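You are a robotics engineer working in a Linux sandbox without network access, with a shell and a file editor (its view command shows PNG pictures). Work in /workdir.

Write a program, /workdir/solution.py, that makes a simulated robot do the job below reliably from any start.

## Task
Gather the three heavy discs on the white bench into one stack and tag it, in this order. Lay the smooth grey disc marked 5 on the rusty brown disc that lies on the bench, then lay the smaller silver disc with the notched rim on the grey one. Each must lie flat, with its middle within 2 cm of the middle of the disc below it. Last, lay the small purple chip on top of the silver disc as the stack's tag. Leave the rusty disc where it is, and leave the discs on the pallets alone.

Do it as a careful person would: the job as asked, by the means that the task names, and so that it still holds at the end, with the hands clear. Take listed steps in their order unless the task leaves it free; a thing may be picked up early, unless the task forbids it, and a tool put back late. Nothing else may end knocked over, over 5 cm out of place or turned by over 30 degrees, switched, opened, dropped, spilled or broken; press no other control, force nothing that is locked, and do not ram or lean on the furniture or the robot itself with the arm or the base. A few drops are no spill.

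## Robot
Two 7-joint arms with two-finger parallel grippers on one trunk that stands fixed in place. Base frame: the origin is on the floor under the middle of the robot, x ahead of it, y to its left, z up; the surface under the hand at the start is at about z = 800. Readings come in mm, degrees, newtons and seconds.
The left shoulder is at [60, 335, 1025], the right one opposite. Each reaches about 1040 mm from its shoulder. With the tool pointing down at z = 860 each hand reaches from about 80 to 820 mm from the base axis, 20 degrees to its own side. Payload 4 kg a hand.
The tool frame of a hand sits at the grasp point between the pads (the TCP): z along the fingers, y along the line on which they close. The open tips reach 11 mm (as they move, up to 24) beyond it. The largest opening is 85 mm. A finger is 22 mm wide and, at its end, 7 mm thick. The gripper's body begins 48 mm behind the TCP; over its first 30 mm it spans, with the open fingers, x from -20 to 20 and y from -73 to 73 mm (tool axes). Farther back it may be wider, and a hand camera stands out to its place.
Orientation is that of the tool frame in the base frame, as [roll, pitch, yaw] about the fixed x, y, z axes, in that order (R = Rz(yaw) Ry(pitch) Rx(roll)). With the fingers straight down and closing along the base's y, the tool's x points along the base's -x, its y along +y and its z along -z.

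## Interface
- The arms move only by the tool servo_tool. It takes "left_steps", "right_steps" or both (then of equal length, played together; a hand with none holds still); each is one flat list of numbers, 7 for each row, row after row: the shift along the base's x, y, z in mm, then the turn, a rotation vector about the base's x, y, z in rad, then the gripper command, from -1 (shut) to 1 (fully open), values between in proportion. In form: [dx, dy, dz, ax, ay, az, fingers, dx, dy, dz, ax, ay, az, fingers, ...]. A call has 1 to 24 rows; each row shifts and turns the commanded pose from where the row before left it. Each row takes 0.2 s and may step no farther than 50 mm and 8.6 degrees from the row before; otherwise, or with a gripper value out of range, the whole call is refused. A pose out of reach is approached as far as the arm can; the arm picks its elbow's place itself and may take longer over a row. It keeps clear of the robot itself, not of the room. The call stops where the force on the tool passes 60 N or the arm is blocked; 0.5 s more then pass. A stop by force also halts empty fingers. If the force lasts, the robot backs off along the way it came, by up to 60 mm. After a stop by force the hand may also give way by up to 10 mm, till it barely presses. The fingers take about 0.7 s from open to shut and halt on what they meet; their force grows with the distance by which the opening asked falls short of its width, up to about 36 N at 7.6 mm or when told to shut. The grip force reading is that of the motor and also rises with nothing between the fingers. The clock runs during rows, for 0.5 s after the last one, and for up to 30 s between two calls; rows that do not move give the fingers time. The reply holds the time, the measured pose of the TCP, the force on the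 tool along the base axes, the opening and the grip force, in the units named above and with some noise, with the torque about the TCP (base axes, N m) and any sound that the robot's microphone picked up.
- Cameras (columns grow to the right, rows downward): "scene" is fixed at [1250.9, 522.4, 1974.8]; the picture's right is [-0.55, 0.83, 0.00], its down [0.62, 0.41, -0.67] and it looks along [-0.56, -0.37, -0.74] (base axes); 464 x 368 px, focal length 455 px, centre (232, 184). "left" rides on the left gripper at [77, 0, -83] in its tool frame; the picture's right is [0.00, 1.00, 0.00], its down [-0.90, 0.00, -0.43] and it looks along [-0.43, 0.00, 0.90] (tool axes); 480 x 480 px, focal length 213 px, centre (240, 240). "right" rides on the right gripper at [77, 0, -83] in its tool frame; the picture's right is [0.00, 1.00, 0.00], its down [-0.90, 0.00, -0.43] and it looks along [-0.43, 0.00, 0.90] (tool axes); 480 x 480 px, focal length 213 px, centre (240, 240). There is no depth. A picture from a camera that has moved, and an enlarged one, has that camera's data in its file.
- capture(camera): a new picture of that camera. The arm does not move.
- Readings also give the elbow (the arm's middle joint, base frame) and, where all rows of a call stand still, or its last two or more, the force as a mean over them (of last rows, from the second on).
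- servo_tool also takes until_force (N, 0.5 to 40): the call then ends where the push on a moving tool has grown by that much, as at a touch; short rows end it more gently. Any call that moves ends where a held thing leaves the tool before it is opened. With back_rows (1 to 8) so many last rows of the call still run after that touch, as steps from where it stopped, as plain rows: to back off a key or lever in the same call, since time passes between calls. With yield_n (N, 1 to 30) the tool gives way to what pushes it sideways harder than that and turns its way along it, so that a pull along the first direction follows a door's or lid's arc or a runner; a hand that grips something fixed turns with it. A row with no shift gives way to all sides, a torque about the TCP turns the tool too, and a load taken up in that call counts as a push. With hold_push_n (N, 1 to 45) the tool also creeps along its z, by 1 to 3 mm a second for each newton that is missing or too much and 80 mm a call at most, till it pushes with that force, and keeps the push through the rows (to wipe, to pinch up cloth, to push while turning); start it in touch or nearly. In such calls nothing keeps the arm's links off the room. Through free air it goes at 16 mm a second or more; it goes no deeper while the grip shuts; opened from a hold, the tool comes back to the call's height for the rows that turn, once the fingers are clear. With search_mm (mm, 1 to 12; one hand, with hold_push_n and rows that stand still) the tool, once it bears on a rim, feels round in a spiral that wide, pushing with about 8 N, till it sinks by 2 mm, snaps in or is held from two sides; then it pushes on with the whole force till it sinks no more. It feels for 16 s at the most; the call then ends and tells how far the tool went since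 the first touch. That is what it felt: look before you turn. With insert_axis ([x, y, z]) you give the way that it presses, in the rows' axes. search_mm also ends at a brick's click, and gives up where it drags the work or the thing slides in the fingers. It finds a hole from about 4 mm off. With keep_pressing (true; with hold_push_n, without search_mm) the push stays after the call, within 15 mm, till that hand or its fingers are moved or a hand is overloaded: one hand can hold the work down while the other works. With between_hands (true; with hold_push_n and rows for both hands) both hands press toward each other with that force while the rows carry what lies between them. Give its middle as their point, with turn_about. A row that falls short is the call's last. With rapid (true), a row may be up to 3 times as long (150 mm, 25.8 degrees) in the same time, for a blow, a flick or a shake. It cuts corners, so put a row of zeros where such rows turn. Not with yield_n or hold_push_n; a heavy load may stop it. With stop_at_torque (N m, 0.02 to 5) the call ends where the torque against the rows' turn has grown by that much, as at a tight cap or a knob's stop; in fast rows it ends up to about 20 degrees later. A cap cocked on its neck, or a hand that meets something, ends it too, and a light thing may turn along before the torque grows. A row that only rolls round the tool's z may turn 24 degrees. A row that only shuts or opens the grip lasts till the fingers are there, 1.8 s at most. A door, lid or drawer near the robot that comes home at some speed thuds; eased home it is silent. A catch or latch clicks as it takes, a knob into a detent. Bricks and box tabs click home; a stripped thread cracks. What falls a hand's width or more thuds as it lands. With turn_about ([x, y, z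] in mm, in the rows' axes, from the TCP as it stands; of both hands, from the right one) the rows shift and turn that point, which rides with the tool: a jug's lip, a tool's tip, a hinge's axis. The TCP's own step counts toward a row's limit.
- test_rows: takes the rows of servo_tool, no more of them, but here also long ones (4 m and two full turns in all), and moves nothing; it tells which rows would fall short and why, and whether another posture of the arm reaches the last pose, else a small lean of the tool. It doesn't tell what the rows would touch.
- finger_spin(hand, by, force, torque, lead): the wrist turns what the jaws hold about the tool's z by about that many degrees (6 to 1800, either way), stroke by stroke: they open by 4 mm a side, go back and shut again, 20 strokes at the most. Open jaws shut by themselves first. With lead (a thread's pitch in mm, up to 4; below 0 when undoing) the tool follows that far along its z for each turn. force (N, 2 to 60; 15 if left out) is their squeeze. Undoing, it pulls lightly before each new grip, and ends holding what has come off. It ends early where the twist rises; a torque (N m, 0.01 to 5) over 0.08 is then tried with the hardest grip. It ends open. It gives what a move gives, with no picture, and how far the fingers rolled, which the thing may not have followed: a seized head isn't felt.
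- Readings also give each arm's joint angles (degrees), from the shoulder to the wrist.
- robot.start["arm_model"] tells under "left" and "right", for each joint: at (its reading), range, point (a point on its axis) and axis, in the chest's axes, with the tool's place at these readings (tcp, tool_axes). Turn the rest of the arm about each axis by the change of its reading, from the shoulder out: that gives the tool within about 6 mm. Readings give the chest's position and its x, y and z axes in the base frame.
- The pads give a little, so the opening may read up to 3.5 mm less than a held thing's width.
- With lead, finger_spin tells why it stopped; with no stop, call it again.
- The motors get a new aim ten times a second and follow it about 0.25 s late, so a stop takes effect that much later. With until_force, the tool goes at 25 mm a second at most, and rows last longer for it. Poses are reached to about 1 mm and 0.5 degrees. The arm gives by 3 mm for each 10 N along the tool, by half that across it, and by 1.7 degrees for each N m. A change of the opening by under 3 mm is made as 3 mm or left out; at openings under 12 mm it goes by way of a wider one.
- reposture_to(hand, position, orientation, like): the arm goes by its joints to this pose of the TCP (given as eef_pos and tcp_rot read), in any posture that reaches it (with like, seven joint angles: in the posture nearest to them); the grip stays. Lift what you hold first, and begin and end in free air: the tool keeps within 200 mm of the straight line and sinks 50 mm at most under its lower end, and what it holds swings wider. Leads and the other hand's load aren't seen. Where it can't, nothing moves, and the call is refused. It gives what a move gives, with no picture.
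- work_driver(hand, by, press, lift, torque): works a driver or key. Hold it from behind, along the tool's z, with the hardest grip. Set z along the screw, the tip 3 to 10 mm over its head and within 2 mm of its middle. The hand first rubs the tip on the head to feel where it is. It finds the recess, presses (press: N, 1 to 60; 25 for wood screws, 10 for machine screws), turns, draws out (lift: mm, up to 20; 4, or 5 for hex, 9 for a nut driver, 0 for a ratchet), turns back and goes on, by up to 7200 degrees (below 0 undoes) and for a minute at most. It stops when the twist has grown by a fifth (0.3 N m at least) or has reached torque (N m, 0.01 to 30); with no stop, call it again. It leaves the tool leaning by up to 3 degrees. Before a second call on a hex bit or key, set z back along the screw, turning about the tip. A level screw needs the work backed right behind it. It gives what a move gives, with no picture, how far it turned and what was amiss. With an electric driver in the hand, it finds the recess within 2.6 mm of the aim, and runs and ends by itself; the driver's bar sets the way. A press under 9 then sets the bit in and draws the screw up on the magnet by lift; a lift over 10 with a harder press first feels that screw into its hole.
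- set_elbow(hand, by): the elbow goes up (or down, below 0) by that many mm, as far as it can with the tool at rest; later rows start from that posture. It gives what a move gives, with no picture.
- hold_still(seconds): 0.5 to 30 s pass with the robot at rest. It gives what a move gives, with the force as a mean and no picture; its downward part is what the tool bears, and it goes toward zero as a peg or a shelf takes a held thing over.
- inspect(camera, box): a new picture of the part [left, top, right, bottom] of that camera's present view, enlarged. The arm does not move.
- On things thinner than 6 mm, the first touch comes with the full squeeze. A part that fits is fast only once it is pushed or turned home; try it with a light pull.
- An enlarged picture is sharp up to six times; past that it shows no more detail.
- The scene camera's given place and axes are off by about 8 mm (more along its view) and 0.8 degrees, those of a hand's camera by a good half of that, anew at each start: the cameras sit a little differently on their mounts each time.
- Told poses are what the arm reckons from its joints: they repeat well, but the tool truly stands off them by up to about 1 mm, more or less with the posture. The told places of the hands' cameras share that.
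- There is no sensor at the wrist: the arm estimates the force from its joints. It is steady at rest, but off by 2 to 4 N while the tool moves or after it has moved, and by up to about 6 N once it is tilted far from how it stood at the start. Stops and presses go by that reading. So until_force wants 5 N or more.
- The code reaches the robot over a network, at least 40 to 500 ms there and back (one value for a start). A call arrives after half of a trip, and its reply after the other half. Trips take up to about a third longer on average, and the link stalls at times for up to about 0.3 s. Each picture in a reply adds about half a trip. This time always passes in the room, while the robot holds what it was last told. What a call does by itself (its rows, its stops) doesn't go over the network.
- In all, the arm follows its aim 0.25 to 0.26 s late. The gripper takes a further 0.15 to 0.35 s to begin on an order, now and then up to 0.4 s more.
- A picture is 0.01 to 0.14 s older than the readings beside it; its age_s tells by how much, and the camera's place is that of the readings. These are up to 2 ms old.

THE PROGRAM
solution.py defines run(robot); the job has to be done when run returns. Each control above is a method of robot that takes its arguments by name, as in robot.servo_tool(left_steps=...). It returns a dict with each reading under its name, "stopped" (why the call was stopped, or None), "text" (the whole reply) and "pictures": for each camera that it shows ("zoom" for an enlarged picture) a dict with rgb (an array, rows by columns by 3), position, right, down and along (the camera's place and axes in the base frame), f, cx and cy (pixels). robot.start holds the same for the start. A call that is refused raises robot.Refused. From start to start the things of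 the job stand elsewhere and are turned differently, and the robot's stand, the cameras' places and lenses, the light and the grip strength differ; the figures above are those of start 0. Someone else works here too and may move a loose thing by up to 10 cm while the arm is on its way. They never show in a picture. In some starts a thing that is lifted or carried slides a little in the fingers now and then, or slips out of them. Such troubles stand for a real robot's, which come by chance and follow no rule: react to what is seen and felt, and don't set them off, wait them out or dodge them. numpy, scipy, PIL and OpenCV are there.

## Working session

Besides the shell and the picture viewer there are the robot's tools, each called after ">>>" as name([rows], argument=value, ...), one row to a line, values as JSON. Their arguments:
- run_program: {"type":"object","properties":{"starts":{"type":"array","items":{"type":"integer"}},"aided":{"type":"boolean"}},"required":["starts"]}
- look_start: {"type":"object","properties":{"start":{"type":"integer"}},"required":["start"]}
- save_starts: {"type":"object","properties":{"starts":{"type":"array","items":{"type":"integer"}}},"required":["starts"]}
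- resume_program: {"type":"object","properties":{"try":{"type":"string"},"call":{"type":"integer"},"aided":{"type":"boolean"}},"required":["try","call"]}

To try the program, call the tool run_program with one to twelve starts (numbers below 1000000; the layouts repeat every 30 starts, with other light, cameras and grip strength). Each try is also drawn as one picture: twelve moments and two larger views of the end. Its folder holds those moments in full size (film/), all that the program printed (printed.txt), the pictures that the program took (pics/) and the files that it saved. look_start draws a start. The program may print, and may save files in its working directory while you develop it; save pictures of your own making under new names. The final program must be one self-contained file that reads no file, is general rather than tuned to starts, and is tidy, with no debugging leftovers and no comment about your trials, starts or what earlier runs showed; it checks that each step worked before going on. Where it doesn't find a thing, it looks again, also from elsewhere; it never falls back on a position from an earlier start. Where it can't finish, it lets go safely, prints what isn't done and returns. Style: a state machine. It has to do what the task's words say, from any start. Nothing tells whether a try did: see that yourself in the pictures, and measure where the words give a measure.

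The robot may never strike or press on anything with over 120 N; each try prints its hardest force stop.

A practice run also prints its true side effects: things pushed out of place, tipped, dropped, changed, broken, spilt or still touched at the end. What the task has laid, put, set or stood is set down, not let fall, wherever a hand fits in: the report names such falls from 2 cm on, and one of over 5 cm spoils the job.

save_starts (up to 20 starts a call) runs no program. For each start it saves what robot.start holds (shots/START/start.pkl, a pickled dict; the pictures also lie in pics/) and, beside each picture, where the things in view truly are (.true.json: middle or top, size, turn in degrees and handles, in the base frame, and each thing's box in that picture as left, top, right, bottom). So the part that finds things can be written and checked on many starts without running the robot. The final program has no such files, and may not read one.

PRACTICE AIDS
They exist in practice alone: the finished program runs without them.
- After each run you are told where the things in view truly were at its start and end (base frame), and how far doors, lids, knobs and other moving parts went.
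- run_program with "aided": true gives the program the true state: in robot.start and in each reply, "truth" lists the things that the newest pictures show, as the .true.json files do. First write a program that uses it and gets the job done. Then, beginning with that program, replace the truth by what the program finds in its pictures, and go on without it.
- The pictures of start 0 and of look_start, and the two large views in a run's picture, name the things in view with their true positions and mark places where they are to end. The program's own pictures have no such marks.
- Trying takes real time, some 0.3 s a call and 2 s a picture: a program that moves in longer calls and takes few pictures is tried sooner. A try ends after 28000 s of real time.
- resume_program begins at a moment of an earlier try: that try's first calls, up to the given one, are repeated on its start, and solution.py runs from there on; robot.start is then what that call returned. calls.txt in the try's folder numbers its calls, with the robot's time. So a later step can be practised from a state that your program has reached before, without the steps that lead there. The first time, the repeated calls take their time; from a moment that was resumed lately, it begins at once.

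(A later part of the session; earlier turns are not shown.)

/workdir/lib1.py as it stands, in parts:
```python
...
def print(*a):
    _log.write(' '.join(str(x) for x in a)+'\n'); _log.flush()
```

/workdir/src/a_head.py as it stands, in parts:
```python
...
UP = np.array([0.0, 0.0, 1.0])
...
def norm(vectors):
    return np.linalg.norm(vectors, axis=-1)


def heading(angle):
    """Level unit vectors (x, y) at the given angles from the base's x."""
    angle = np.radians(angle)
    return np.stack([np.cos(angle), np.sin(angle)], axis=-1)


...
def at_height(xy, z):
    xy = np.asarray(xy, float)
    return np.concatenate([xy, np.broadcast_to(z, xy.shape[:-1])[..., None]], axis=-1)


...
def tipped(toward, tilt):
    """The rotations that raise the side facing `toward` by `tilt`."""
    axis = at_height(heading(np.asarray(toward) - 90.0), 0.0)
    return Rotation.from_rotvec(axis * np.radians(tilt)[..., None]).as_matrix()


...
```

```bash
cd /workdir; cat lib1.py; echo ------; cat kin.py; echo ------; cat feas.py; echo -----; cat tv.py; echo -----; cat solution.py; cat mont.py last.sh
```

```text
import numpy as np, pickle
from scipy.spatial.transform import Rotation as Rot
DOWN=np.diag([-1.,1.,-1.]); Z=np.array([0,0,1.])
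def rz(d): return Rot.from_euler('z',d,degrees=True).as_matrix()
def hd(d): return np.array([np.cos(np.radians(d)),np.sin(np.radians(d)),0])
def tilt(psi,th): return Rot.from_rotvec(np.cross(hd(psi),Z)*np.radians(th)).as_matrix()@rz(psi)
class H:
    def __init__(s,robot):
        s.r=robot; s.last=robot.start; s.g={'left':1.,'right':1.}; s.AM=robot.start['arm_model']
        s.c={h:(s.pos(h),s.rot(h)) for h in s.g}
    def fk(s,h,q):
        m=s.AM[h]; R=np.eye(3); t=np.zeros(3); P=[];A=[]
        for i in range(7):
            p=R@np.array(m['point'][i])+t; a=R@np.array(m['axis'][i]); a/=np.linalg.norm(a)
            P.append(p);A.append(a)
            Q=Rot.from_rotvec(a*np.radians(q[i]-m['at'][i])).as_matrix()
            R=Q@R; t=Q@(t-p)+p
        up=np.array([0,0,1024.9])
        return np.array(P)+up,np.array(A),R@np.array(m['tcp'])+t+up,R@np.array(m['tool_axes']).T
    def tau(s,h):
        q=s.last[h+'_joint angles'];F=s.last[h+'_ft_force'];T=s.last[h+'_torque']
        P,A,tcp,R=s.fk(h,q)
        ms=[(1,1.1636,P[1]+(P[3]-P[1])*.237),(2,1.1636,P[1]+(P[3]-P[1])*.78),(3,.93,P[3]+(P[5]-P[3])*.24),(4,.678,P[3]+(P[5]-P[3])*.866),(5,.678,P[5]+R[:,2]*45),(6,.5,P[5]+R[:,2]*136),(6,1.0,P[5]+R[:,2]*215)]
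        return [round(float((sum((np.cross(c-P[j],[0,0,-9.81*m]) for k,m,c in ms if k>=j),np.zeros(3))/1e3+np.cross(tcp-P[j],F)/1e3+np.array(T))@A[j]),1) for j in (1,4,5)]
    def pos(s,h): return np.array(s.last[h+'_eef_pos'])
    def rot(s,h): return Rot.from_euler('xyz',s.last[h+'_tcp_rot'],degrees=True).as_matrix()
    def show(s,h,tag=''):
        l=s.last; f=lambda v,n=0:' '.join('%.*f'%(n,x) for x in v)
        print(tag,'t%.0f'%l['t'],'p',f(l[h+'_eef_pos']),'| e',f(s.pos(h)-s.c[h][0]),'er',f(np.degrees(Rot.from_matrix(s.rot(h)@s.c[h][1].T).as_rotvec()),1),'| F',f(l[h+'_ft_force']),'T',f(l[h+'_torque'],1),'| g',l[h+'_finger_gap'],l[h+'_finger_force'],'q',f(l[h+'_joint angles']),'tau',s.tau(h),(l['stopped'] or '')[:150])
    def path(s,h,poses,g=None,step=40,astep=7,still=0,tag='',**kw):
        if g is not None: s.g[h]=g
        p0,R0=s.c[h]; rows=[]
        for p,R in poses:
            p=p0 if p is None else np.array(p,float); R=R0 if R is None else R
            d=p-p0; w=Rot.from_matrix(R@R0.T).as_rotvec()
            n=max(1,int(np.ceil(max(np.linalg.norm(d)/step,np.degrees(np.linalg.norm(w))/astep))))
            rows+=[list(d/n)+list(w/n)+[s.g[h]]]*n; p0,R0=p,R
        rows+=[[0]*6+[s.g[h]]]*still
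        s.c[h]=(p0,R0)
        while rows:
            s.last=s.r.servo_tool(**{h+'_steps':[float(x) for r in rows[:24] for x in r]},**kw); rows=rows[24:]
            if s.last['stopped']:
                s.show(h,tag); s.c[h]=(s.pos(h),s.rot(h)); return s.last
        s.show(h,tag); return s.last
    def go(s,h,p=None,R=None,**kw): return s.path(h,[(p,R)],**kw)
    def rel(s,h,d,**kw): return s.path(h,[(s.c[h][0]+np.array(d),None)],**kw)
    def truth(s,name,src=None):
        return min((t for t in (src or s.last)['truth'] if t['name']==name),key=lambda t:t['centre'][0])
    def peek(s,*names):
        r=s.r.capture(camera='scene')
        print('    ',[(t['name'][:5],t['centre'],t['tilt'],t['foot_top_z']) for t in r['truth'] if t['name'] in names and t['centre'][0]<880]); return r
_log=open('log.txt','w')
def print(*a):
    _log.write(' '.join(str(x) for x in a)+'\n'); _log.flush()
------
import numpy as np,pickle
from scipy.spatial.transform import Rotation as Rot
AM=pickle.load(open('shots/16/start.pkl','rb'))['arm_model']
def fk(h,q):
    m=AM[h]; R=np.eye(3); t=np.zeros(3); P=[];A=[]
    for i in range(7):
        p=R@np.array(m['point'][i])+t; a=R@np.array(m['axis'][i]); a/=np.linalg.norm(a)
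        P.append(p);A.append(a)
        Q=Rot.from_rotvec(a*np.radians(q[i]-m['at'][i])).as_matrix()
        R=Q@R; t=Q@(t-p)+p
    up=np.array([0,0,1024.9])
    return np.array(P)+up,np.array(A),R@np.array(m['tcp'])+t+up,R@np.array(m['tool_axes']).T
def tau(h,q,F=(0,0,0),T=(0,0,0)):
    P,A,tcp,R=fk(h,q)
    ms=[(1,1.1636,P[1]+(P[3]-P[1])*.237),(2,1.1636,P[1]+(P[3]-P[1])*.78),(3,.93,P[3]+(P[5]-P[3])*.24),(4,.678,P[3]+(P[5]-P[3])*.866),(5,.678,P[5]+R[:,2]*45),(6,.5,P[5]+R[:,2]*136),(6,1.0,P[5]+R[:,2]*215)]
    out=[]
    for j in range(7):
        M=sum((np.cross(c-P[j],[0,0,-9.81*m]) for k,m,c in ms if k>=j),np.zeros(3))/1e3+np.cross(tcp-P[j],F)/1e3+np.array(T)
        out.append(M@A[j])
    return np.round(out,1)
if __name__=='__main__':
    for h,q,F,T in [('left',[15.8, 60.5, -11.7, 49.4, 10.4, 71.2, 85.3],(4.2,0.6,-17.2),(-.39,-.7,.16)),
      ('left',[15.2, 60.9, -13.5, 49.2, 12.2, 71.1, 84.4],[7.7, 0.1, -14.0],[0.32, 0.31, 0.37]),
      ('left',[15.2, 60.8, -13.4, 49.7, 12.2, 70.4, 84.4],[0.8, 1.6, -15.8],[-0.31, -0.72, 0.23]),
      ('left',[1.5, 74.2, -69.3, 47.6, 63.7, 86.1, 64.8],(4.8,1.1,-16.5),(-.37,-.96,.47)),
      ('left',[14.1, 61.3, -16.7, 49.1, 15.1, 71.4, 82.9],[3.3, -1.8, -15.9],[-0.22, -1.31, 0.13]),
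      ('right',[-14.4, 43.9, -50.6, 107.2, 44.4, 52.1, 121.6],[-2.1, -1.7, -28.4],[-0.56, -0.09, -0.04]),
      ('right',[-40.8, 51.2, -53.0, 90.0, 43.3, 61.6, 157.0],[-0.8, -0.8, -22.0],[0.88, -0.18, -0.2]),
      ('right',[-10.7, 56.4, -52.6, 54.1, 41.4, 85.3, 150.4],[0,0,0],[0,0,0])]:
        print(fk(h,q)[2].round(),tau(h,q),tau(h,q,F,T))
------
import pickle,json,numpy as np,cv2
Z=np.array([0,0,1.])
def top(p,z=800,res=4):
    X,Y=np.meshgrid(np.arange(280,560,res),np.arange(-500,500,res),indexing='ij')
    P=np.stack([X,Y,np.full(X.shape,z)],-1)-p['position']
    d=P@p['along']; u=P@p['right']/d*p['f']+p['cx']-.5; v=P@p['down']/d*p['f']+p['cy']-.5
    return cv2.remap(p['rgb'].astype('f4'),u.astype('f4'),v.astype('f4'),cv2.INTER_LINEAR,borderValue=(np.nan,)*3),X[:,0]
def edge(d):
    out=[]
    for c in ('left','right'):
        im,x=top(d['pictures'][c]); g=np.nanmedian(np.diff(im[...,2],axis=0),axis=1); out.append(x[np.nanargmax(g)]+2)
    return out
SH={'L':np.array([60,335,1025.]),'R':np.array([60,-335,1025.])}
def tau2(arm,p,zt,F,phi):
    s=SH[arm]; w=p-310*zt-s; L=np.linalg.norm(w)
    if L>730: return 99
    e=w/L; side=np.cross(Z,e); side/=np.linalg.norm(side); up=np.cross(e,side)
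    a=np.arccos((421**2+L*L-314**2)/(2*421*L))
    el=421*(np.cos(a)*e+np.sin(a)*(np.cos(phi)*up+np.sin(phi)*side*(1 if arm=='L' else -1)))
    M=np.cross(1.98*el+2.99*w+313*zt,-9.81*Z)+np.cross(p-s,F)
    ax=np.cross(Z,el); return M@ax/np.linalg.norm(ax)/1e3
hd=lambda a:np.array([np.cos(a),np.sin(a),0])
for s in range(30):
    d=pickle.load(open(f'shots/{s}/start.pkl','rb')); T={t['name']:np.array(t['centre']) for t in json.load(open(f'shots/{s}/pics/000_scene.true.json'))['things']}
    e=edge(d); E=round((np.mean(e)-20)/50)*50+20; r=T['rusty disc'].copy(); r[2]=800
    front=r[0]-200>=E+30
    res={}
    for arm in 'LR':
        best=(99,0,0)
        for psi in range(-120,150,5):
            h=hd(np.radians(psi)); c=r-h*(94.5+16+96.5); C=c-96.5*h
            if C[0]<E+3 or c[0]<E+40: continue
            if psi<20 and not front: continue
            if np.linalg.norm(c[:2]-T['plastic chip'][:2])<135: continue
            for phi in np.radians([-70,70]):
                t0=tau2(arm,c+62*h+17*Z,-Z,-22*Z,phi)
                th=np.radians(11); p=c+(62+40-6)*h+(17+30)*Z
                t1=tau2(arm,p,-Z*np.cos(th)+h*np.sin(th),-23*Z-6*h,phi)
                if max(t0,t1)<best[0]: best=(round(max(t0,t1),1),psi,round(t0,1),round(np.degrees(phi)))
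        res[arm]=tuple(float(x) for x in best)
    print(s,e,E,r[:2],'room',r[0]-E,front,res, '<<<' if min(res['L'][0],res['R'][0])>34 else '')
-----
import pickle,glob,json,time,sys
exec(open('src/a_head.py').read()+open('src/b_vision.py').read())
N={'rusty disc':RUSTY,'steel disc':GREY,'turned disc':SILVER}
def truth(s): return {t['name']:t for t in json.load(open(f'shots/{s%30}/pics/000_scene.true.json'))['things']}
for d in sorted(glob.glob('runs/010_*')):
    s=int(d.split('start')[1]); T=truth(s); D=pickle.load(open(d+'/data.pkl','rb')); t0=time.time()
    V=[View(x['pic']) for x in D]; e=find_bench_edge(V[:2]); out=[s,e]
    pl=grid(np.arange(e+20,e+400,5.),np.arange(-650,450,5.)).reshape(-1,2)
    for n,disc in N.items():
        c=np.array(T[n]['centre'][:2]); v=V[0 if n[0]=='r' else 1]
        sc=disc_scores(v,disc,pl,None); far=norm(pl-c)>25
        r=find_disc(v,disc,pl,None); out.append('%s %.2f/%.2f %s'%(n[:2],r[0],sc[far].max(),(r[1]-c).round(0)))
    c=np.array(T['plastic chip']['centre'][:2]); r=find_chip(V[0],np.arange(e,e+420,3.),np.arange(-200,750,3.),800); out.append('chip %.2f %s'%(r[0],(r[1].xy-c).round()))
    print(*out,'%.1fs'%(time.time()-t0)); out=[]
    for x,v in list(zip(D,V))[2:6]:
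        c=np.array(T[x['tag']]['centre'][:2]); r=find_disc(v,N[x['tag']],grid_around(c+7,120,4.),None)
        out.append('%s %.2f %s %d/%d'%(x['tag'][:2],r[0],(r[1]-c).round(1),len(r[2][0]),len(r[2][1])))
    c=np.array(T['plastic chip']['centre'][:2]); r=find_chip(V[6],c[0]+np.arange(-120,120,1.),c[1]+np.arange(-120,120,1.),800)
    print('     ',*out,'chip %.2f %s %.0f'%(r[0],(r[1].xy-c).round(),wrap(2*(r[1].yaw-T['plastic chip']['yaw']))/2))
-----
import numpy as np, pickle
from scipy.spatial.transform import Rotation as Rot
DOWN=np.diag([-1.,1.,-1.]); Z=np.array([0,0,1.])
def rz(d): return Rot.from_euler('z',d,degrees=True).as_matrix()
def hd(d): return np.array([np.cos(np.radians(d)),np.sin(np.radians(d)),0])
def tilt(psi,th): return Rot.from_rotvec(np.cross(hd(psi),Z)*np.radians(th)).as_matrix()@rz(psi)
class H:
    def __init__(s,robot):
        s.r=robot; s.last=robot.start; s.g={'left':1.,'right':1.}; s.AM=robot.start['arm_model']
        s.c={h:(s.pos(h),s.rot(h)) for h in s.g}
    def fk(s,h,q):
        m=s.AM[h]; R=np.eye(3); t=np.zeros(3); P=[];A=[]
        for i in range(7):
            p=R@np.array(m['point'][i])+t; a=R@np.array(m['axis'][i]); a/=np.linalg.norm(a)
            P.append(p);A.append(a)
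            Q=Rot.from_rotvec(a*np.radians(q[i]-m['at'][i])).as_matrix()
            R=Q@R; t=Q@(t-p)+p
        up=np.array([0,0,1024.9])
        return np.array(P)+up,np.array(A),R@np.array(m['tcp'])+t+up,R@np.array(m['tool_axes']).T
    def tau(s,h):
        q=s.last[h+'_joint angles'];F=s.last[h+'_ft_force'];T=s.last[h+'_torque']
        P,A,tcp,R=s.fk(h,q)
        ms=[(1,1.1636,P[1]+(P[3]-P[1])*.237),(2,1.1636,P[1]+(P[3]-P[1])*.78),(3,.93,P[3]+(P[5]-P[3])*.24),(4,.678,P[3]+(P[5]-P[3])*.866),(5,.678,P[5]+R[:,2]*45),(6,.5,P[5]+R[:,2]*136),(6,1.0,P[5]+R[:,2]*215)]
        return [round(float((sum((np.cross(c-P[j],[0,0,-9.81*m]) for k,m,c in ms if k>=j),np.zeros(3))/1e3+np.cross(tcp-P[j],F)/1e3+np.array(T))@A[j]),1) for j in (1,4,5)]
    def pos(s,h): return np.array(s.last[h+'_eef_pos'])
    def rot(s,h): return Rot.from_euler('xyz',s.last[h+'_tcp_rot'],degrees=True).as_matrix()
    def show(s,h,tag=''):
        l=s.last; f=lambda v,n=0:' '.join('%.*f'%(n,x) for x in v)
        print(tag,'t%.0f'%l['t'],'p',f(l[h+'_eef_pos']),'| e',f(s.pos(h)-s.c[h][0]),'er',f(np.degrees(Rot.from_matrix(s.rot(h)@s.c[h][1].T).as_rotvec()),1),'| F',f(l[h+'_ft_force']),'T',f(l[h+'_torque'],1),'| g',l[h+'_finger_gap'],l[h+'_finger_force'],'q',f(l[h+'_joint angles']),'tau',s.tau(h),(l['stopped'] or '')[:150])
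    def path(s,h,poses,g=None,step=40,astep=7,still=0,tag='',**kw):
        if g is not None: s.g[h]=g
        p0,R0=s.c[h]; rows=[]
        for p,R in poses:
            p=p0 if p is None else np.array(p,float); R=R0 if R is None else R
            d=p-p0; w=Rot.from_matrix(R@R0.T).as_rotvec()
            n=max(1,int(np.ceil(max(np.linalg.norm(d)/step,np.degrees(np.linalg.norm(w))/astep))))
            rows+=[list(d/n)+list(w/n)+[s.g[h]]]*n; p0,R0=p,R
        rows+=[[0]*6+[s.g[h]]]*still
        s.c[h]=(p0,R0)
        while rows:
            s.last=s.r.servo_tool(**{h+'_steps':[float(x) for r in rows[:24] for x in r]},**kw); rows=rows[24:]
            if s.last['stopped']:
                s.show(h,tag); s.c[h]=(s.pos(h),s.rot(h)); return s.last
        s.show(h,tag); return s.last
    def go(s,h,p=None,R=None,**kw): return s.path(h,[(p,R)],**kw)
    def rel(s,h,d,**kw): return s.path(h,[(s.c[h][0]+np.array(d),None)],**kw)
    def truth(s,name,src=None):
        return min((t for t in (src or s.last)['truth'] if t['name']==name),key=lambda t:t['centre'][0])
    def peek(s,*names):
        r=s.r.capture(camera='scene')
        print('    ',[(t['name'][:5],t['centre'],t['tilt'],t['foot_top_z']) for t in r['truth'] if t['name'] in names and t['centre'][0]<880]); return r
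_log=open('log.txt','w')
def print(*a):
    _log.write(' '.join(str(x) for x in a)+'\n'); _log.flush()
def run(robot):
    h=H(robot); D=[]
    def cap(a,tag):
        r=robot.capture(camera=a); D.append(dict(tag=tag,arm=a,pic=r['pictures'][a],pos=h.pos(a),rot=h.rot(a),truth=r['truth']))
    h.go('left',[540,300,1110],DOWN); h.go('right',[540,-300,1110],DOWN)
    cap('left','survey'); cap('right','survey')
    for name in ('steel disc','turned disc'):
        c=np.array(h.truth(name,robot.start)['centre']); c[2]=930
        h.go('right',c+[-30,0,0],DOWN); cap('right',name)
    c=np.array(h.truth('rusty disc',robot.start)['centre']); c[2]=930
    h.go('left',c+[-50,0,0],DOWN); cap('left','rusty disc')
    h.go('left',c+[-50,0,0],rz(-60)@DOWN); cap('left','rusty disc')
    c=np.array(h.truth('plastic chip',robot.start)['centre']); c[2]=900
    h.go('left',c+[-50,0,0],DOWN); cap('left','plastic chip')
    pickle.dump(D,open('data.pkl','wb'))
import sys
from PIL import Image
out=sys.argv[1]; cols=int(sys.argv[2]); sz=int(sys.argv[3]); fs=sys.argv[4:]
ims=[Image.open(f).convert('RGB') for f in fs]
ims=[i.resize((sz,int(sz*i.height/i.width)),Image.LANCZOS) for i in ims]
h=max(i.height for i in ims); rows=(len(ims)+cols-1)//cols
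M=Image.new('RGB',(cols*sz,rows*h))
for k,i in enumerate(ims): M.paste(i,((k%cols)*sz,(k//cols)*h))
M.save(out)
#!/bin/bash
for d in $(ls -d runs/* | tail -${1:-1}); do echo "== $d"; cut -c1-${2:-200} $d/printed.txt | grep -v -e '^\.\.\.'; done
```

View /workdir/start0/pics/000_scene.png

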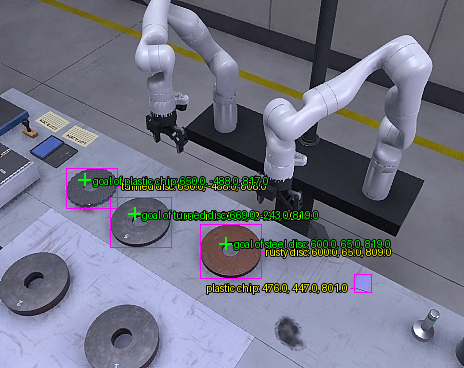

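```bash
cd /workdir; python3 feas.py; cat top.py; python3 - <<'E'
import json
for s in range(30):
    T={t['name']:t for t in json.load(open(f'shots/{s}/pics/000_scene.true.json'))['things']}
    print(s,*[(n[:3],[round(x) for x in T[n]['centre'][:2]]) for n in ('rusty disc','steel disc','turned disc','plastic chip')])
print(json.load(open(f'shots/0/pics/000_scene.true.json')))
E
```

```text
0 [np.int64(414), np.int64(418)] 420 [600.  65.] room 180.0 False {'L': (34.9, 55.0, 34.9, -70.0), 'R': (30.3, 55.0, 30.2, 70.0)} 
1 [np.int64(470), np.int64(470)] 470 [752. 203.] room 282.0 True {'L': (32.7, -25.0, 32.3, 70.0), 'R': (99.0, 0.0, 0.0)} 
2 [np.int64(426), np.int64(426)] 420 [531. 123.] room 111.0 False {'L': (30.9, 70.0, 30.9, -70.0), 'R': (29.8, 70.0, 29.8, 70.0)} 
3 [np.int64(470), np.int64(470)] 470 [668. 180.] room 198.0 False {'L': (34.3, 55.0, 34.3, -70.0), 'R': (40.3, 55.0, 39.4, 70.0)} <<<
4 [np.int64(414), np.int64(422)] 420 [623. 160.] room 203.0 False {'L': (31.2, 50.0, 31.2, -70.0), 'R': (36.2, 50.0, 35.4, 70.0)} 
5 [np.int64(462), np.int64(470)] 470 [687. 125.] room 217.0 False {'L': (36.6, 50.0, 36.6, -70.0), 'R': (38.6, 50.0, 37.8, 70.0)} <<<
6 [np.int64(378), np.int64(378)] 370 [513. 162.] room 143.0 False {'L': (27.5, 65.0, 27.5, -70.0), 'R': (30.3, 65.0, 30.2, 70.0)} 
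7 [np.int64(422), np.int64(418)] 420 [528. 104.] room 108.0 False {'L': (32.5, 75.0, 32.5, -70.0), 'R': (29.4, 75.0, 29.4, 70.0)} 
8 [np.int64(374), np.int64(370)] 370 [534. 118.] room 164.0 False {'L': (29.6, 60.0, 29.6, -70.0), 'R': (29.1, 60.0, 29.0, 70.0)} 
9 [np.int64(474), np.int64(470)] 470 [680. 120.] room 210.0 False {'L': (36.4, 50.0, 36.4, -70.0), 'R': (37.9, 50.0, 37.1, 70.0)} <<<
10 [np.int64(422), np.int64(418)] 420 [559. 125.] room 139.0 False {'L': (31.5, 65.0, 31.5, -70.0), 'R': (31.0, 65.0, 31.0, 70.0)} 
11 [np.int64(422), np.int64(422)] 420 [521. 164.] room 101.0 False {'L': (29.5, 75.0, 29.5, -70.0), 'R': (31.5, 75.0, 31.5, 70.0)} 
12 [np.int64(418), np.int64(418)] 420 [611. 101.] room 191.0 False {'L': (33.8, 55.0, 33.8, -70.0), 'R': (32.6, 55.0, 32.3, 70.0)} 
13 [np.int64(470), np.int64(470)] 470 [557. 162.] room 87.0 False {'L': (32.5, 80.0, 32.5, -70.0), 'R': (34.1, 80.0, 34.1, 70.0)} 
14 [np.int64(370), np.int64(362)] 370 [552. 115.] room 182.0 False {'L': (29.8, 55.0, 29.8, -70.0), 'R': (29.8, 55.0, 29.5, 70.0)} 
15 [np.int64(478), np.int64(462)] 470 [572. 124.] room 102.0 False {'L': (34.1, 75.0, 34.1, -70.0), 'R': (32.7, 75.0, 32.7, 70.0)} 
16 [np.int64(474), np.int64(470)] 470 [741.  79.] room 271.0 True {'L': (37.4, -65.0, 37.4, 70.0), 'R': (40.1, 40.0, 39.1, 70.0)} <<<
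17 [np.int64(422), np.int64(426)] 420 [555. 172.] room 135.0 False {'L': (29.4, 65.0, 29.4, -70.0), 'R': (33.2, 65.0, 32.9, 70.0)} 
18 [np.int64(422), np.int64(426)] 420 [613.  96.] room 193.0 False {'L': (34.1, 55.0, 34.1, -70.0), 'R': (32.5, 55.0, 32.2, 70.0)} 
19 [np.int64(370), np.int64(374)] 370 [608. 162.] room 238.0 True {'L': (24.3, -40.0, 24.3, 70.0), 'R': (35.4, 50.0, 34.6, 70.0)} 
20 [np.int64(370), np.int64(362)] 370 [470. 204.] room 100.0 False {'L': (25.3, 75.0, 25.3, -70.0), 'R': (30.9, 75.0, 30.9, 70.0)} 
21 [np.int64(466), np.int64(466)] 470 [617. 188.] room 147.0 False {'L': (32.5, 65.0, 32.5, -70.0), 'R': (37.8, 65.0, 37.3, 70.0)} 
22 [np.int64(422), np.int64(418)] 420 [590.  95.] room 170.0 False {'L': (33.8, 60.0, 33.8, -70.0), 'R': (31.2, 60.0, 31.1, 70.0)} 
23 [np.int64(474), np.int64(474)] 470 [654. 140.] room 184.0 False {'L': (34.8, 55.0, 34.8, -70.0), 'R': (37.2, 55.0, 36.6, 70.0)} <<<
24 [np.int64(426), np.int64(422)] 420 [588.  87.] room 168.0 False {'L': (34.0, 60.0, 34.0, -70.0), 'R': (30.7, 60.0, 30.7, 70.0)} 
25 [np.int64(426), np.int64(418)] 420 [537. 128.] room 117.0 False {'L': (31.1, 70.0, 31.1, -70.0), 'R': (30.3, 70.0, 30.3, 70.0)} 
26 [np.int64(430), np.int64(418)] 420 [533. 133.] room 113.0 False {'L': (30.6, 70.0, 30.6, -70.0), 'R': (30.3, 70.0, 30.3, 70.0)} 
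27 [np.int64(378), np.int64(374)] 370 [615. 143.] room 245.0 True {'L': (24.9, -40.0, 24.9, 70.0), 'R': (34.8, 50.0, 34.1, 70.0)} 
28 [np.int64(470), np.int64(474)] 470 [648. 164.] room 178.0 False {'L': (33.5, 55.0, 33.5, -70.0), 'R': (38.1, 55.0, 37.4, 70.0)} 
29 [np.int64(370), np.int64(374)] 370 [497. 146.] room 127.0 False {'L': (28.1, 70.0, 28.1, -70.0), 'R': (29.0, 70.0, 29.0, 70.0)} 
import pickle,json,sys,numpy as np,cv2
from PIL import Image
def top(p,z=800,res=3):
    X,Y=np.meshgrid(np.arange(1200,250,-res),np.arange(800,-900,-res),indexing='ij')
    P=np.stack([X,Y,np.full(X.shape,z)],-1)-p['position']
    d=P@p['along']; u=P@p['right']/d*p['f']+p['cx']-.5; v=P@p['down']/d*p['f']+p['cy']-.5
    return cv2.remap(p['rgb'],u.astype('f4'),v.astype('f4'),cv2.INTER_LINEAR)
ims=[]
for s in map(int,sys.argv[1:]):
    d=pickle.load(open(f'shots/{s}/start.pkl','rb')); im=top(d['pictures']['scene']).copy()
    for x in range(300,1200,100): cv2.line(im,(0,(1200-x)//3),(15,(1200-x)//3),(255,255,0)); cv2.putText(im,str(x),(16,(1200-x)//3+4),0,.35,(255,255,0))
    cv2.putText(im,str(s),(520,20),0,.6,(0,255,0)); ims.append(im)
Image.fromarray(np.vstack([np.hstack(ims[i:i+2]) for i in range(0,len(ims),2)])).save('pics/m.png')
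0 ('rus', [600, 65]) ('ste', [669, -243]) ('tur', [650, -488]) ('pla', [476, 447])
1 ('rus', [752, 203]) ('ste', [623, -51]) ('tur', [579, -395]) ('pla', [677, 551])
2 ('rus', [531, 123]) ('ste', [678, -163]) ('tur', [553, -440]) ('pla', [767, 471])
3 ('rus', [668, 180]) ('ste', [590, -166]) ('tur', [660, -369]) ('pla', [702, 504])
4 ('rus', [623, 160]) ('ste', [652, -152]) ('tur', [545, -499]) ('pla', [716, 552])
5 ('rus', [687, 125]) ('ste', [635, -167]) ('tur', [552, -463]) ('pla', [554, 352])
6 ('rus', [513, 162]) ('ste', [490, -94]) ('tur', [533, -365]) ('pla', [609, 410])
7 ('rus', [528, 104]) ('ste', [537, -214]) ('tur', [535, -467]) ('pla', [573, 364])
8 ('rus', [534, 118]) ('ste', [558, -161]) ('tur', [544, -480]) ('pla', [700, 369])
9 ('rus', [680, 120]) ('ste', [749, -136]) ('tur', [729, -410]) ('pla', [520, 375])
10 ('rus', [559, 125]) ('ste', [518, -189]) ('tur', [538, -507]) ('pla', [640, 432])
11 ('rus', [521, 164]) ('ste', [608, -112]) ('tur', [533, -369]) ('pla', [649, 432])
12 ('rus', [611, 101]) ('ste', [607, -224]) ('tur', [604, -521]) ('pla', [761, 332])
13 ('rus', [557, 162]) ('ste', [584, -118]) ('tur', [613, -417]) ('pla', [562, 367])
14 ('rus', [552, 115]) ('ste', [462, -142]) ('tur', [555, -480]) ('pla', [591, 318])
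15 ('rus', [572, 124]) ('ste', [608, -143]) ('tur', [628, -380]) ('pla', [762, 204])
16 ('rus', [741, 79]) ('ste', [676, -183]) ('tur', [712, -442]) ('pla', [511, 275])
17 ('rus', [555, 172]) ('ste', [504, -82]) ('tur', [539, -405]) ('pla', [481, 551])
18 ('rus', [613, 96]) ('ste', [635, -171]) ('tur', [604, -499]) ('pla', [730, 379])
19 ('rus', [608, 162]) ('ste', [631, -90]) ('tur', [474, -402]) ('pla', [535, 421])
20 ('rus', [470, 204]) ('ste', [630, -43]) ('tur', [464, -364]) ('pla', [489, 416])
21 ('rus', [617, 188]) ('ste', [703, -60]) ('tur', [630, -410]) ('pla', [522, 411])
22 ('rus', [590, 95]) ('ste', [623, -196]) ('tur', [584, -466]) ('pla', [494, 348])
23 ('rus', [654, 140]) ('ste', [598, -174]) ('tur', [555, -491]) ('pla', [714, 444])
24 ('rus', [588, 87]) ('ste', [673, -184]) ('tur', [645, -460]) ('pla', [489, 562])
25 ('rus', [537, 128]) ('ste', [657, -99]) ('tur', [595, -412]) ('pla', [648, 606])
26 ('rus', [533, 133]) ('ste', [671, -146]) ('tur', [586, -497]) ('pla', [517, 357])
27 ('rus', [615, 143]) ('ste', [504, -137]) ('tur', [535, -455]) ('pla', [511, 489])
28 ('rus', [648, 164]) ('ste', [742, -142]) ('tur', [667, -364]) ('pla', [537, 523])
29 ('rus', [497, 146]) ('ste', [594, -139]) ('tur', [481, -464]) ('pla', [583, 518])
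{'time_s': 0.0, 'things': [{'name': 'steel disc', 'centre': [669.0, -243.0, 809.0], 'size': [193.0, 193.0, 18.0], 'yaw': -83.0, 'tilt': 0, 'foot_top_z': [800.0, 818.0], 'box': [110, 197, 171, 247]}, {'name': 'rusty disc', 'centre': [600.0, 65.0, 809.0], 'size': [189.0, 189.0, 18.0], 'yaw': 117.0, 'tilt': 0, 'foot_top_z': [800.0, 818.0], 'box': [200, 224, 261, 278]}, {'name': 'turned disc', 'centre': [650.0, -488.0, 808.0], 'size': [174.0, 174.0, 16.0], 'yaw': 95.0, 'tilt': 0, 'foot_top_z': [800.0, 816.0], 'box': [66, 168, 117, 208]}, {'name': 'plastic chip', 'centre': [476.0, 447.0, 801.0], 'size': [50.0, 40.0, 3.0], 'yaw': 13.0, 'tilt': 0, 'foot_top_z': [800.0, 803.0], 'box': [354, 274, 371, 292]}]}/workdir/feas.py:11: RuntimeWarning: All-NaN slice encountered
  im,x=top(d['pictures'][c]); g=np.nanmedian(np.diff(im[...,2],axis=0),axis=1); out.append(x[np.nanargmax(g)]+2)
```

```bash
cd /workdir; python3 - <<'E'
import pickle,json,numpy as np
d=pickle.load(open('shots/16/start.pkl','rb'))
print(d.keys())
for h in ('left','right'):
    m=d['arm_model'][h]
    for k in m: print(h,k,m[k])
for s in range(30):
    d=pickle.load(open(f'shots/{s}/start.pkl','rb'))
    print(s,d['left_joint angles'],d['right_joint angles'],d['left_eef_pos'],d['right_eef_pos'],d['chest position'], d['arm_model']['left']['point'][1])
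E
ls runs; sed -n 1,12p runs/009_*/calls.txt 2>/dev/null | cut -c1-200 | head -20
```

```text
dict_keys(['stopped', 'text', 't', 'left_eef_pos', 'left_tcp_rot', 'left_ft_force', 'left_torque', 'left_finger_gap', 'left_finger_force', 'left_joint angles', 'left_elbow', 'right_eef_pos', 'right_tcp_rot', 'right_ft_force', 'right_torque', 'right_finger_gap', 'right_finger_force', 'right_joint angles', 'right_elbow', 'chest position', 'chest axes', 'pictures', 'arm_model'])
left at [0.33, 16.06, -32.8, 82.67, 8.68, 83.78, 146.93]
left range [[-175.0, 175.0], [-126.0, 126.0], [-175.0, 175.0], [2.0, 145.0], [-175.0, 175.0], [-117.0, 117.0], [-175.0, 175.0]]
left point [[60.0, 330.0, -128.4], [60.0, 335.4, 0.0], [118.3, 341.4, 202.2], [173.1, 335.7, 405.3], [343.5, 217.4, 383.7], [431.7, 159.9, 372.3], [431.6, 159.7, 204.8]]
left axis [[0.0, 0.0, -1.0], [0.0058, 1.0, 0.0], [0.2767, -0.0016, 0.961], [0.5253, 0.8376, -0.1499], [0.8334, -0.542, -0.108], [0.5452, 0.8383, 0.0002], [0.0004, 0.0, -1.0]]
left slides [False, False, False, False, False, False, False]
left tcp [431.7, 159.7, 62.8]
left tool_axes [[-1.0, -0.0004, -0.0004], [-0.0004, 1.0, 0.0], [0.0004, 0.0, -1.0]]
right at [-14.99, 16.01, -49.73, 82.77, 12.16, 86.73, 145.68]
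right range [[-175.0, 175.0], [-126.0, 126.0], [-175.0, 175.0], [2.0, 145.0], [-175.0, 175.0], [-117.0, 117.0], [-175.0, 175.0]]
right point [[60.0, -330.0, -128.4], [58.6, -335.2, 0.0], [113.0, -356.4, 202.2], [165.6, -366.2, 405.8], [334.1, -243.7, 395.5], [421.3, -183.9, 389.5], [421.4, -183.6, 222.1]]
right axis [[0.0, 0.0, 1.0], [0.2586, 0.966, 0.0], [-0.2665, 0.0714, -0.9612], [-0.5413, 0.8141, 0.2105], [-0.8247, -0.5628, 0.0559], [-0.5637, 0.826, 0.0002], [-0.0009, -0.0008, 1.0]]
right slides [False, False, False, False, False, False, False]
right tcp [421.5, -183.5, 80.0]
right tool_axes [[-1.0, 0.0001, -0.0009], [0.0001, 1.0, 0.0008], [0.0009, 0.0008, -1.0]]
0 [-0.4, 30.0, -33.7, 79.2, 16.7, 75.5, 146.2] [-29.9, 32.7, -65.3, 90.4, 30.3, 76.5, 140.9] [518.4, 162.6, 1005.4] [482.7, -250.6, 1003.2] [-0.0, -0.0, 1024.9] [60.0, 335.4, 0.0]
1 [-35.6, 34.5, -68.5, 86.1, 32.2, 81.2, 145.7] [8.3, 34.6, -31.6, 70.5, 17.6, 79.5, 141.6] [498.7, 293.2, 1021.1] [533.7, -104.7, 1009.1] [-0.1, 0.1, 1024.9] [56.9, 334.4, 0.0]
2 [-0.6, 13.5, -30.2, 83.7, 6.8, 84.6, 150.5] [-34.9, 20.3, -73.8, 89.2, 19.5, 85.0, 140.4] [424.2, 177.2, 1096.2] [407.1, -212.7, 1087.7] [0.1, 0.1, 1024.8] [59.9, 335.4, 0.0]
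3 [-23.2, 22.1, -47.1, 85.6, 16.3, 79.4, 155.1] [-6.1, 30.9, -42.0, 78.9, 20.5, 78.0, 143.9] [476.5, 261.4, 1050.9] [515.0, -172.8, 1015.4] [-0.0, 0.1, 1024.9] [57.9, 334.9, 0.0]
4 [-27.1, 19.5, -65.6, 87.7, 17.8, 84.1, 140.7] [-15.3, 31.5, -50.9, 84.9, 24.9, 75.2, 142.3] [415.4, 196.5, 1084.1] [504.5, -203.1, 999.3] [-0.1, 0.0, 1024.9] [57.6, 334.8, 0.0]
5 [-2.4, 22.1, -25.5, 79.0, 9.4, 80.9, 157.1] [-15.2, 15.9, -49.5, 83.5, 12.0, 86.0, 145.9] [499.0, 214.8, 1057.5] [421.3, -185.1, 1101.6] [0.1, -0.1, 1024.8] [59.8, 335.4, 0.0]
6 [-1.9, 13.5, -30.8, 87.5, 7.0, 80.9, 150.8] [-23.4, 33.0, -59.7, 88.3, 29.1, 75.6, 140.3] [422.5, 181.9, 1076.4] [493.1, -227.7, 995.4] [-0.2, 0.1, 1024.9] [59.8, 335.4, 0.0]
7 [-9.0, 34.2, -49.1, 80.3, 25.9, 77.1, 139.1] [-26.9, 31.9, -66.7, 81.7, 29.2, 85.1, 141.1] [516.9, 168.4, 998.3] [490.4, -235.2, 1052.8] [0.2, -0.0, 1024.6] [59.2, 335.3, 0.0]
8 [-2.3, 33.9, -42.5, 76.3, 22.7, 78.3, 140.2] [-16.2, 16.1, -49.6, 88.1, 12.3, 81.4, 145.8] [524.2, 144.5, 1005.8] [419.7, -188.0, 1076.0] [-0.1, 0.1, 1024.9] [59.8, 335.4, 0.0]
9 [-11.9, 27.1, -39.8, 87.7, 17.9, 71.6, 149.5] [-26.4, 31.3, -62.9, 85.6, 28.0, 80.0, 142.0] [497.2, 217.7, 994.8] [489.2, -237.6, 1026.8] [0.1, 0.1, 1024.8] [58.9, 335.3, 0.0]
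10 [-23.5, 37.1, -69.2, 82.6, 34.6, 83.8, 134.6] [-15.2, 30.7, -53.3, 78.7, 24.4, 82.5, 142.7] [500.3, 211.6, 1023.6] [505.7, -199.0, 1041.3] [0.0, -0.0, 1024.7] [57.9, 334.9, 0.0]
11 [-10.8, 26.0, -38.8, 84.7, 16.6, 75.0, 150.6] [-25.0, 32.2, -61.0, 87.9, 28.6, 76.8, 141.1] [498.7, 215.4, 1015.6] [490.8, -233.3, 1006.0] [0.1, 0.2, 1024.9] [59.0, 335.3, 0.0]
12 [-5.7, 19.9, -44.2, 85.1, 14.0, 80.5, 140.9] [-48.6, 30.9, -85.1, 85.4, 30.8, 91.4, 145.0] [435.0, 150.2, 1062.5] [445.6, -311.5, 1090.9] [-0.1, 0.0, 1024.8] [59.5, 335.3, 0.0]
13 [-5.2, 32.2, -41.5, 80.7, 21.4, 75.1, 142.6] [-12.5, 16.5, -47.7, 82.6, 12.1, 86.2, 145.1] [517.4, 166.9, 995.6] [424.2, -177.3, 1100.8] [-0.1, 0.0, 1024.8] [59.5, 335.4, 0.0]
14 [-1.4, 16.9, -34.4, 88.2, 9.6, 77.9, 146.2] [-33.9, 20.9, -73.2, 89.9, 20.0, 84.2, 139.7] [430.0, 162.7, 1054.2] [408.5, -211.2, 1081.0] [0.2, 0.2, 1024.8] [59.9, 335.4, 0.0]
15 [-4.9, 23.4, -29.8, 80.7, 11.6, 79.0, 154.9] [-33.2, 34.7, -70.9, 91.1, 33.3, 78.2, 138.5] [499.8, 213.1, 1043.7] [478.9, -257.0, 1005.1] [0.1, -0.0, 1024.9] [59.5, 335.4, 0.0]
16 [0.3, 16.1, -32.8, 82.7, 8.7, 83.8, 146.9] [-15.0, 16.0, -49.7, 82.8, 12.2, 86.7, 145.7] [431.7, 159.7, 1087.5] [421.4, -183.6, 1104.7] [0.1, -0.2, 1024.9] [60.0, 335.4, 0.0]
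17 [-20.1, 23.2, -47.2, 81.3, 16.9, 82.7, 153.3] [-10.1, 19.1, -49.1, 82.1, 14.4, 85.3, 141.4] [485.0, 245.7, 1066.3] [430.8, -160.1, 1090.1] [0.0, -0.1, 1024.9] [58.2, 335.0, 0.0]
18 [13.0, 21.3, -26.0, 77.8, 9.3, 82.9, 141.4] [-15.9, 15.9, -48.7, 89.5, 12.1, 79.9, 146.2] [448.2, 102.1, 1070.9] [418.8, -189.9, 1067.7] [0.1, -0.1, 1024.8] [61.2, 335.2, 0.0]
19 [-9.4, 23.1, -31.5, 88.4, 12.5, 72.0, 156.1] [6.5, 19.8, -31.3, 80.2, 10.2, 82.8, 142.3] [490.1, 235.2, 1007.7] [442.3, -124.9, 1074.0] [0.1, -0.0, 1024.9] [59.1, 335.3, 0.0]
20 [2.3, 11.0, -23.1, 84.9, 4.3, 85.0, 154.6] [-1.6, 20.7, -41.3, 83.4, 13.7, 80.9, 140.0] [417.7, 192.2, 1101.6] [439.4, -136.5, 1062.5] [0.1, -0.1, 1024.5] [60.2, 335.4, 0.0]
21 [130.2, -31.7, 77.4, 92.5, 31.0, 94.5, 127.7] [0.6, 20.1, -37.1, 85.8, 12.3, 78.1, 141.5] [394.5, 236.7, 1104.6] [438.5, -138.4, 1048.7] [0.0, 0.2, 1024.9] [64.1, 326.5, 0.0]
22 [3.4, 33.7, -35.4, 74.4, 19.2, 77.8, 141.8] [-40.2, 39.1, -70.7, 81.8, 36.8, 84.4, 150.3] [528.1, 127.1, 1002.6] [523.1, -345.8, 1019.4] [-0.1, 0.1, 1024.8] [60.3, 335.4, 0.0]
23 [-1.7, 20.8, -22.3, 80.7, 7.8, 80.0, 159.3] [-13.4, 32.2, -50.9, 82.4, 25.2, 77.2, 141.3] [494.7, 224.6, 1055.6] [508.6, -192.4, 1007.2] [-0.0, -0.1, 1024.8] [59.8, 335.4, 0.0]
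24 [-4.8, 28.3, -38.1, 76.9, 17.3, 80.6, 147.3] [-11.3, 17.8, -47.6, 85.3, 13.2, 82.6, 143.4] [512.8, 180.1, 1037.6] [427.3, -170.1, 1078.7] [0.0, 0.1, 1024.7] [59.6, 335.4, 0.0]
25 [-41.1, 32.5, -68.3, 90.7, 30.7, 77.9, 149.3] [-13.9, 27.5, -46.7, 79.9, 19.8, 81.0, 147.3] [482.8, 320.2, 1011.1] [500.9, -209.8, 1043.6] [0.2, 0.1, 1024.8] [56.5, 334.0, 0.0]
26 [-2.1, 31.5, -40.2, 74.2, 19.9, 81.3, 143.2] [-25.0, 30.7, -58.2, 89.5, 26.8, 74.7, 143.3] [521.1, 153.1, 1031.0] [487.7, -240.6, 1000.2] [-0.2, -0.1, 1024.8] [59.8, 335.4, 0.0]
27 [-25.9, 20.6, -65.7, 88.2, 18.8, 83.4, 139.5] [-6.9, 31.9, -45.6, 76.7, 22.5, 80.6, 142.0] [417.7, 192.3, 1077.5] [517.0, -168.0, 1025.8] [0.1, 0.1, 1024.9] [57.7, 334.8, 0.0]
28 [-9.0, 27.4, -39.6, 81.9, 17.5, 76.9, 148.5] [-27.6, 23.2, 18.6, 77.4, -7.4, 80.5, -134.0] [504.8, 201.1, 1021.4] [426.1, -631.1, 1048.6] [-0.1, 0.0, 1024.7] [59.2, 335.3, 0.0]
29 [-12.0, 32.2, -50.7, 79.6, 24.6, 79.6, 141.4] [-19.7, 32.2, -56.0, 86.2, 27.1, 76.0, 141.2] [511.6, 183.8, 1020.7] [498.5, -215.5, 1000.6] [-0.0, 0.1, 1025.0] [58.9, 335.3, 0.0]
003_start0
004_start0
005_start14
006_start16
007_start14
008_start14
008_start27
008_start44
009_start104
009_start134
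009_start14
009_start164
009_start194
009_start224
009_start254
009_start284
009_start314
009_start74
010_start1
010_start15
010_start16
010_start2
010_start20
010_start3
010_start5
010_start8
1 2.1 s servo_tool
2 4.3 s servo_tool
3 5.9 s servo_tool
4 8.0 s servo_tool
5 9.8 s servo_tool
6 12.7 s servo_tool
7 13.0 s capture
8 17.3 s servo_tool
9 17.7 s capture
10 21.9 s servo_tool
11 22.2 s capture
12 24.4 s servo_tool
```

```bash
cd /workdir; cat > feas2.py <<'E'
import pickle,json,numpy as np
exec(open('src/a_head.py').read())
EDGE=[420,470,420,470,420,470,370,420,370,470,420,420,420,470,370,470,470,420,420,370,370,470,420,470,420,420,420,370,470,370]
def strain(sign,p,zt,F,phi=70):
    phi=np.radians(phi); s=np.array([60,335*sign,1025.]); w=p-310*zt-s; L=norm(w)
    if L>722: return 99
    e=w/L; side=np.cross(UP,e); side/=norm(side); up=np.cross(e,side)
    a=np.arccos((421**2+L*L-314**2)/(2*421*L))
    el=421*(np.cos(a)*e+np.sin(a)*(np.cos(phi)*up+np.sin(phi)*side*sign))
    M=np.cross(1.98*el+2.99*w+313*zt,-9.81*UP)+np.cross(p-s,F)
    ax=np.cross(UP,el); return M@ax/norm(ax)/1e3
h3=lambda a:at_height(heading(a),0)
for s in (16,5,9,23,3,28,1,21,13,15,4):
    T={t['name']:np.array(t['centre']) for t in json.load(open(f'shots/{s}/pics/000_scene.true.json'))['things']}
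    E=EDGE[s]; r=T['rusty disc'][:2]; out=[]
    for leans,deltas in (((0,),(0,)),((0,),(-25,0,25)),((-15,15,0),(0,)),((-25,25,0),(0,)),((-25,25,0),(-25,0,25))):
      best=(99,)
      for sign in (1,-1):
        for b in range(0,130,3):
          for d in deltas:
            psi=b+d; c=r-heading(b)*(191+(24 if d==0 else 14)); 
            if (c-96.5*heading(psi))[0]<E+8 or c[0]<E+45: continue
            for lam in leans:
                z0=np.sin(np.radians(lam))*h3(psi+90)-np.cos(np.radians(lam))*UP
                t0=strain(sign,at_height(c+61*heading(psi),818),z0,-22*UP)
                t1=strain(sign,at_height(c+(61+28-5)*heading(psi),846),tipped(psi,np.array(10.))@z0,-22*UP-6*h3(psi))
                if max(t0,t1)<best[0]: best=(round(float(max(t0,t1)),1),sign,b,d,lam)
      out.append(best)
    print(s,*out)
E
python3 feas2.py
```

```text
16 (38.2, -1, 33, 0, 0) (36.4, 1, 21, 25, 0) (35.7, 1, 33, 0, -15) (33.2, 1, 33, 0, -25) (30.4, 1, 21, 25, -25)
5 (37.0, -1, 48, 0, 0) (33.9, 1, 39, 25, 0) (33.6, 1, 48, 0, -15) (31.4, 1, 48, 0, -25) (29.2, 1, 39, 25, -25)
9 (36.5, -1, 51, 0, 0) (33.7, 1, 39, 25, 0) (34.0, 1, 51, 0, -15) (31.8, 1, 51, 0, -25) (29.0, 1, 39, 25, -25)
23 (36.1, -1, 57, 0, 0) (32.8, 1, 48, 25, 0) (33.0, 1, 57, 0, -15) (31.0, 1, 57, 0, -25) (28.9, 1, 48, 25, -25)
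3 (35.2, 1, 54, 0, 0) (31.9, 1, 45, 25, 0) (31.7, 1, 54, 0, -15) (29.7, 1, 54, 0, -25) (27.6, 1, 45, 25, -25)
28 (35.1, 1, 57, 0, 0) (32.1, 1, 51, 25, 0) (31.8, 1, 57, 0, -15) (29.9, 1, 57, 0, -25) (28.4, 1, 51, 25, -25)
1 (35.7, 1, 30, 0, 0) (33.1, 1, 15, 25, 0) (32.0, 1, 30, 0, -15) (29.6, 1, 30, 0, -25) (27.1, 1, 15, 25, -25)
21 (34.0, 1, 66, 0, 0) (31.4, 1, 63, 25, 0) (31.0, 1, 66, 0, -15) (29.4, 1, 66, 0, -25) (28.6, 1, 63, 25, -25)
13 (33.8, -1, 81, 0, 0) (31.7, 1, 81, 25, 0) (31.6, 1, 81, 0, -15) (30.5, 1, 81, 0, -25) (29.0, -1, 84, 25, -25)
15 (32.2, -1, 75, 0, 0) (31.3, -1, 75, 25, 0) (31.3, -1, 75, 0, -15) (31.1, -1, 78, 0, -25) (28.1, -1, 81, 25, -25)
4 (33.2, 1, 54, 0, 0) (29.5, 1, 42, 25, 0) (30.0, 1, 54, 0, -15) (28.2, 1, 54, 0, -25) (25.7, 1, 42, 25, -25)
```

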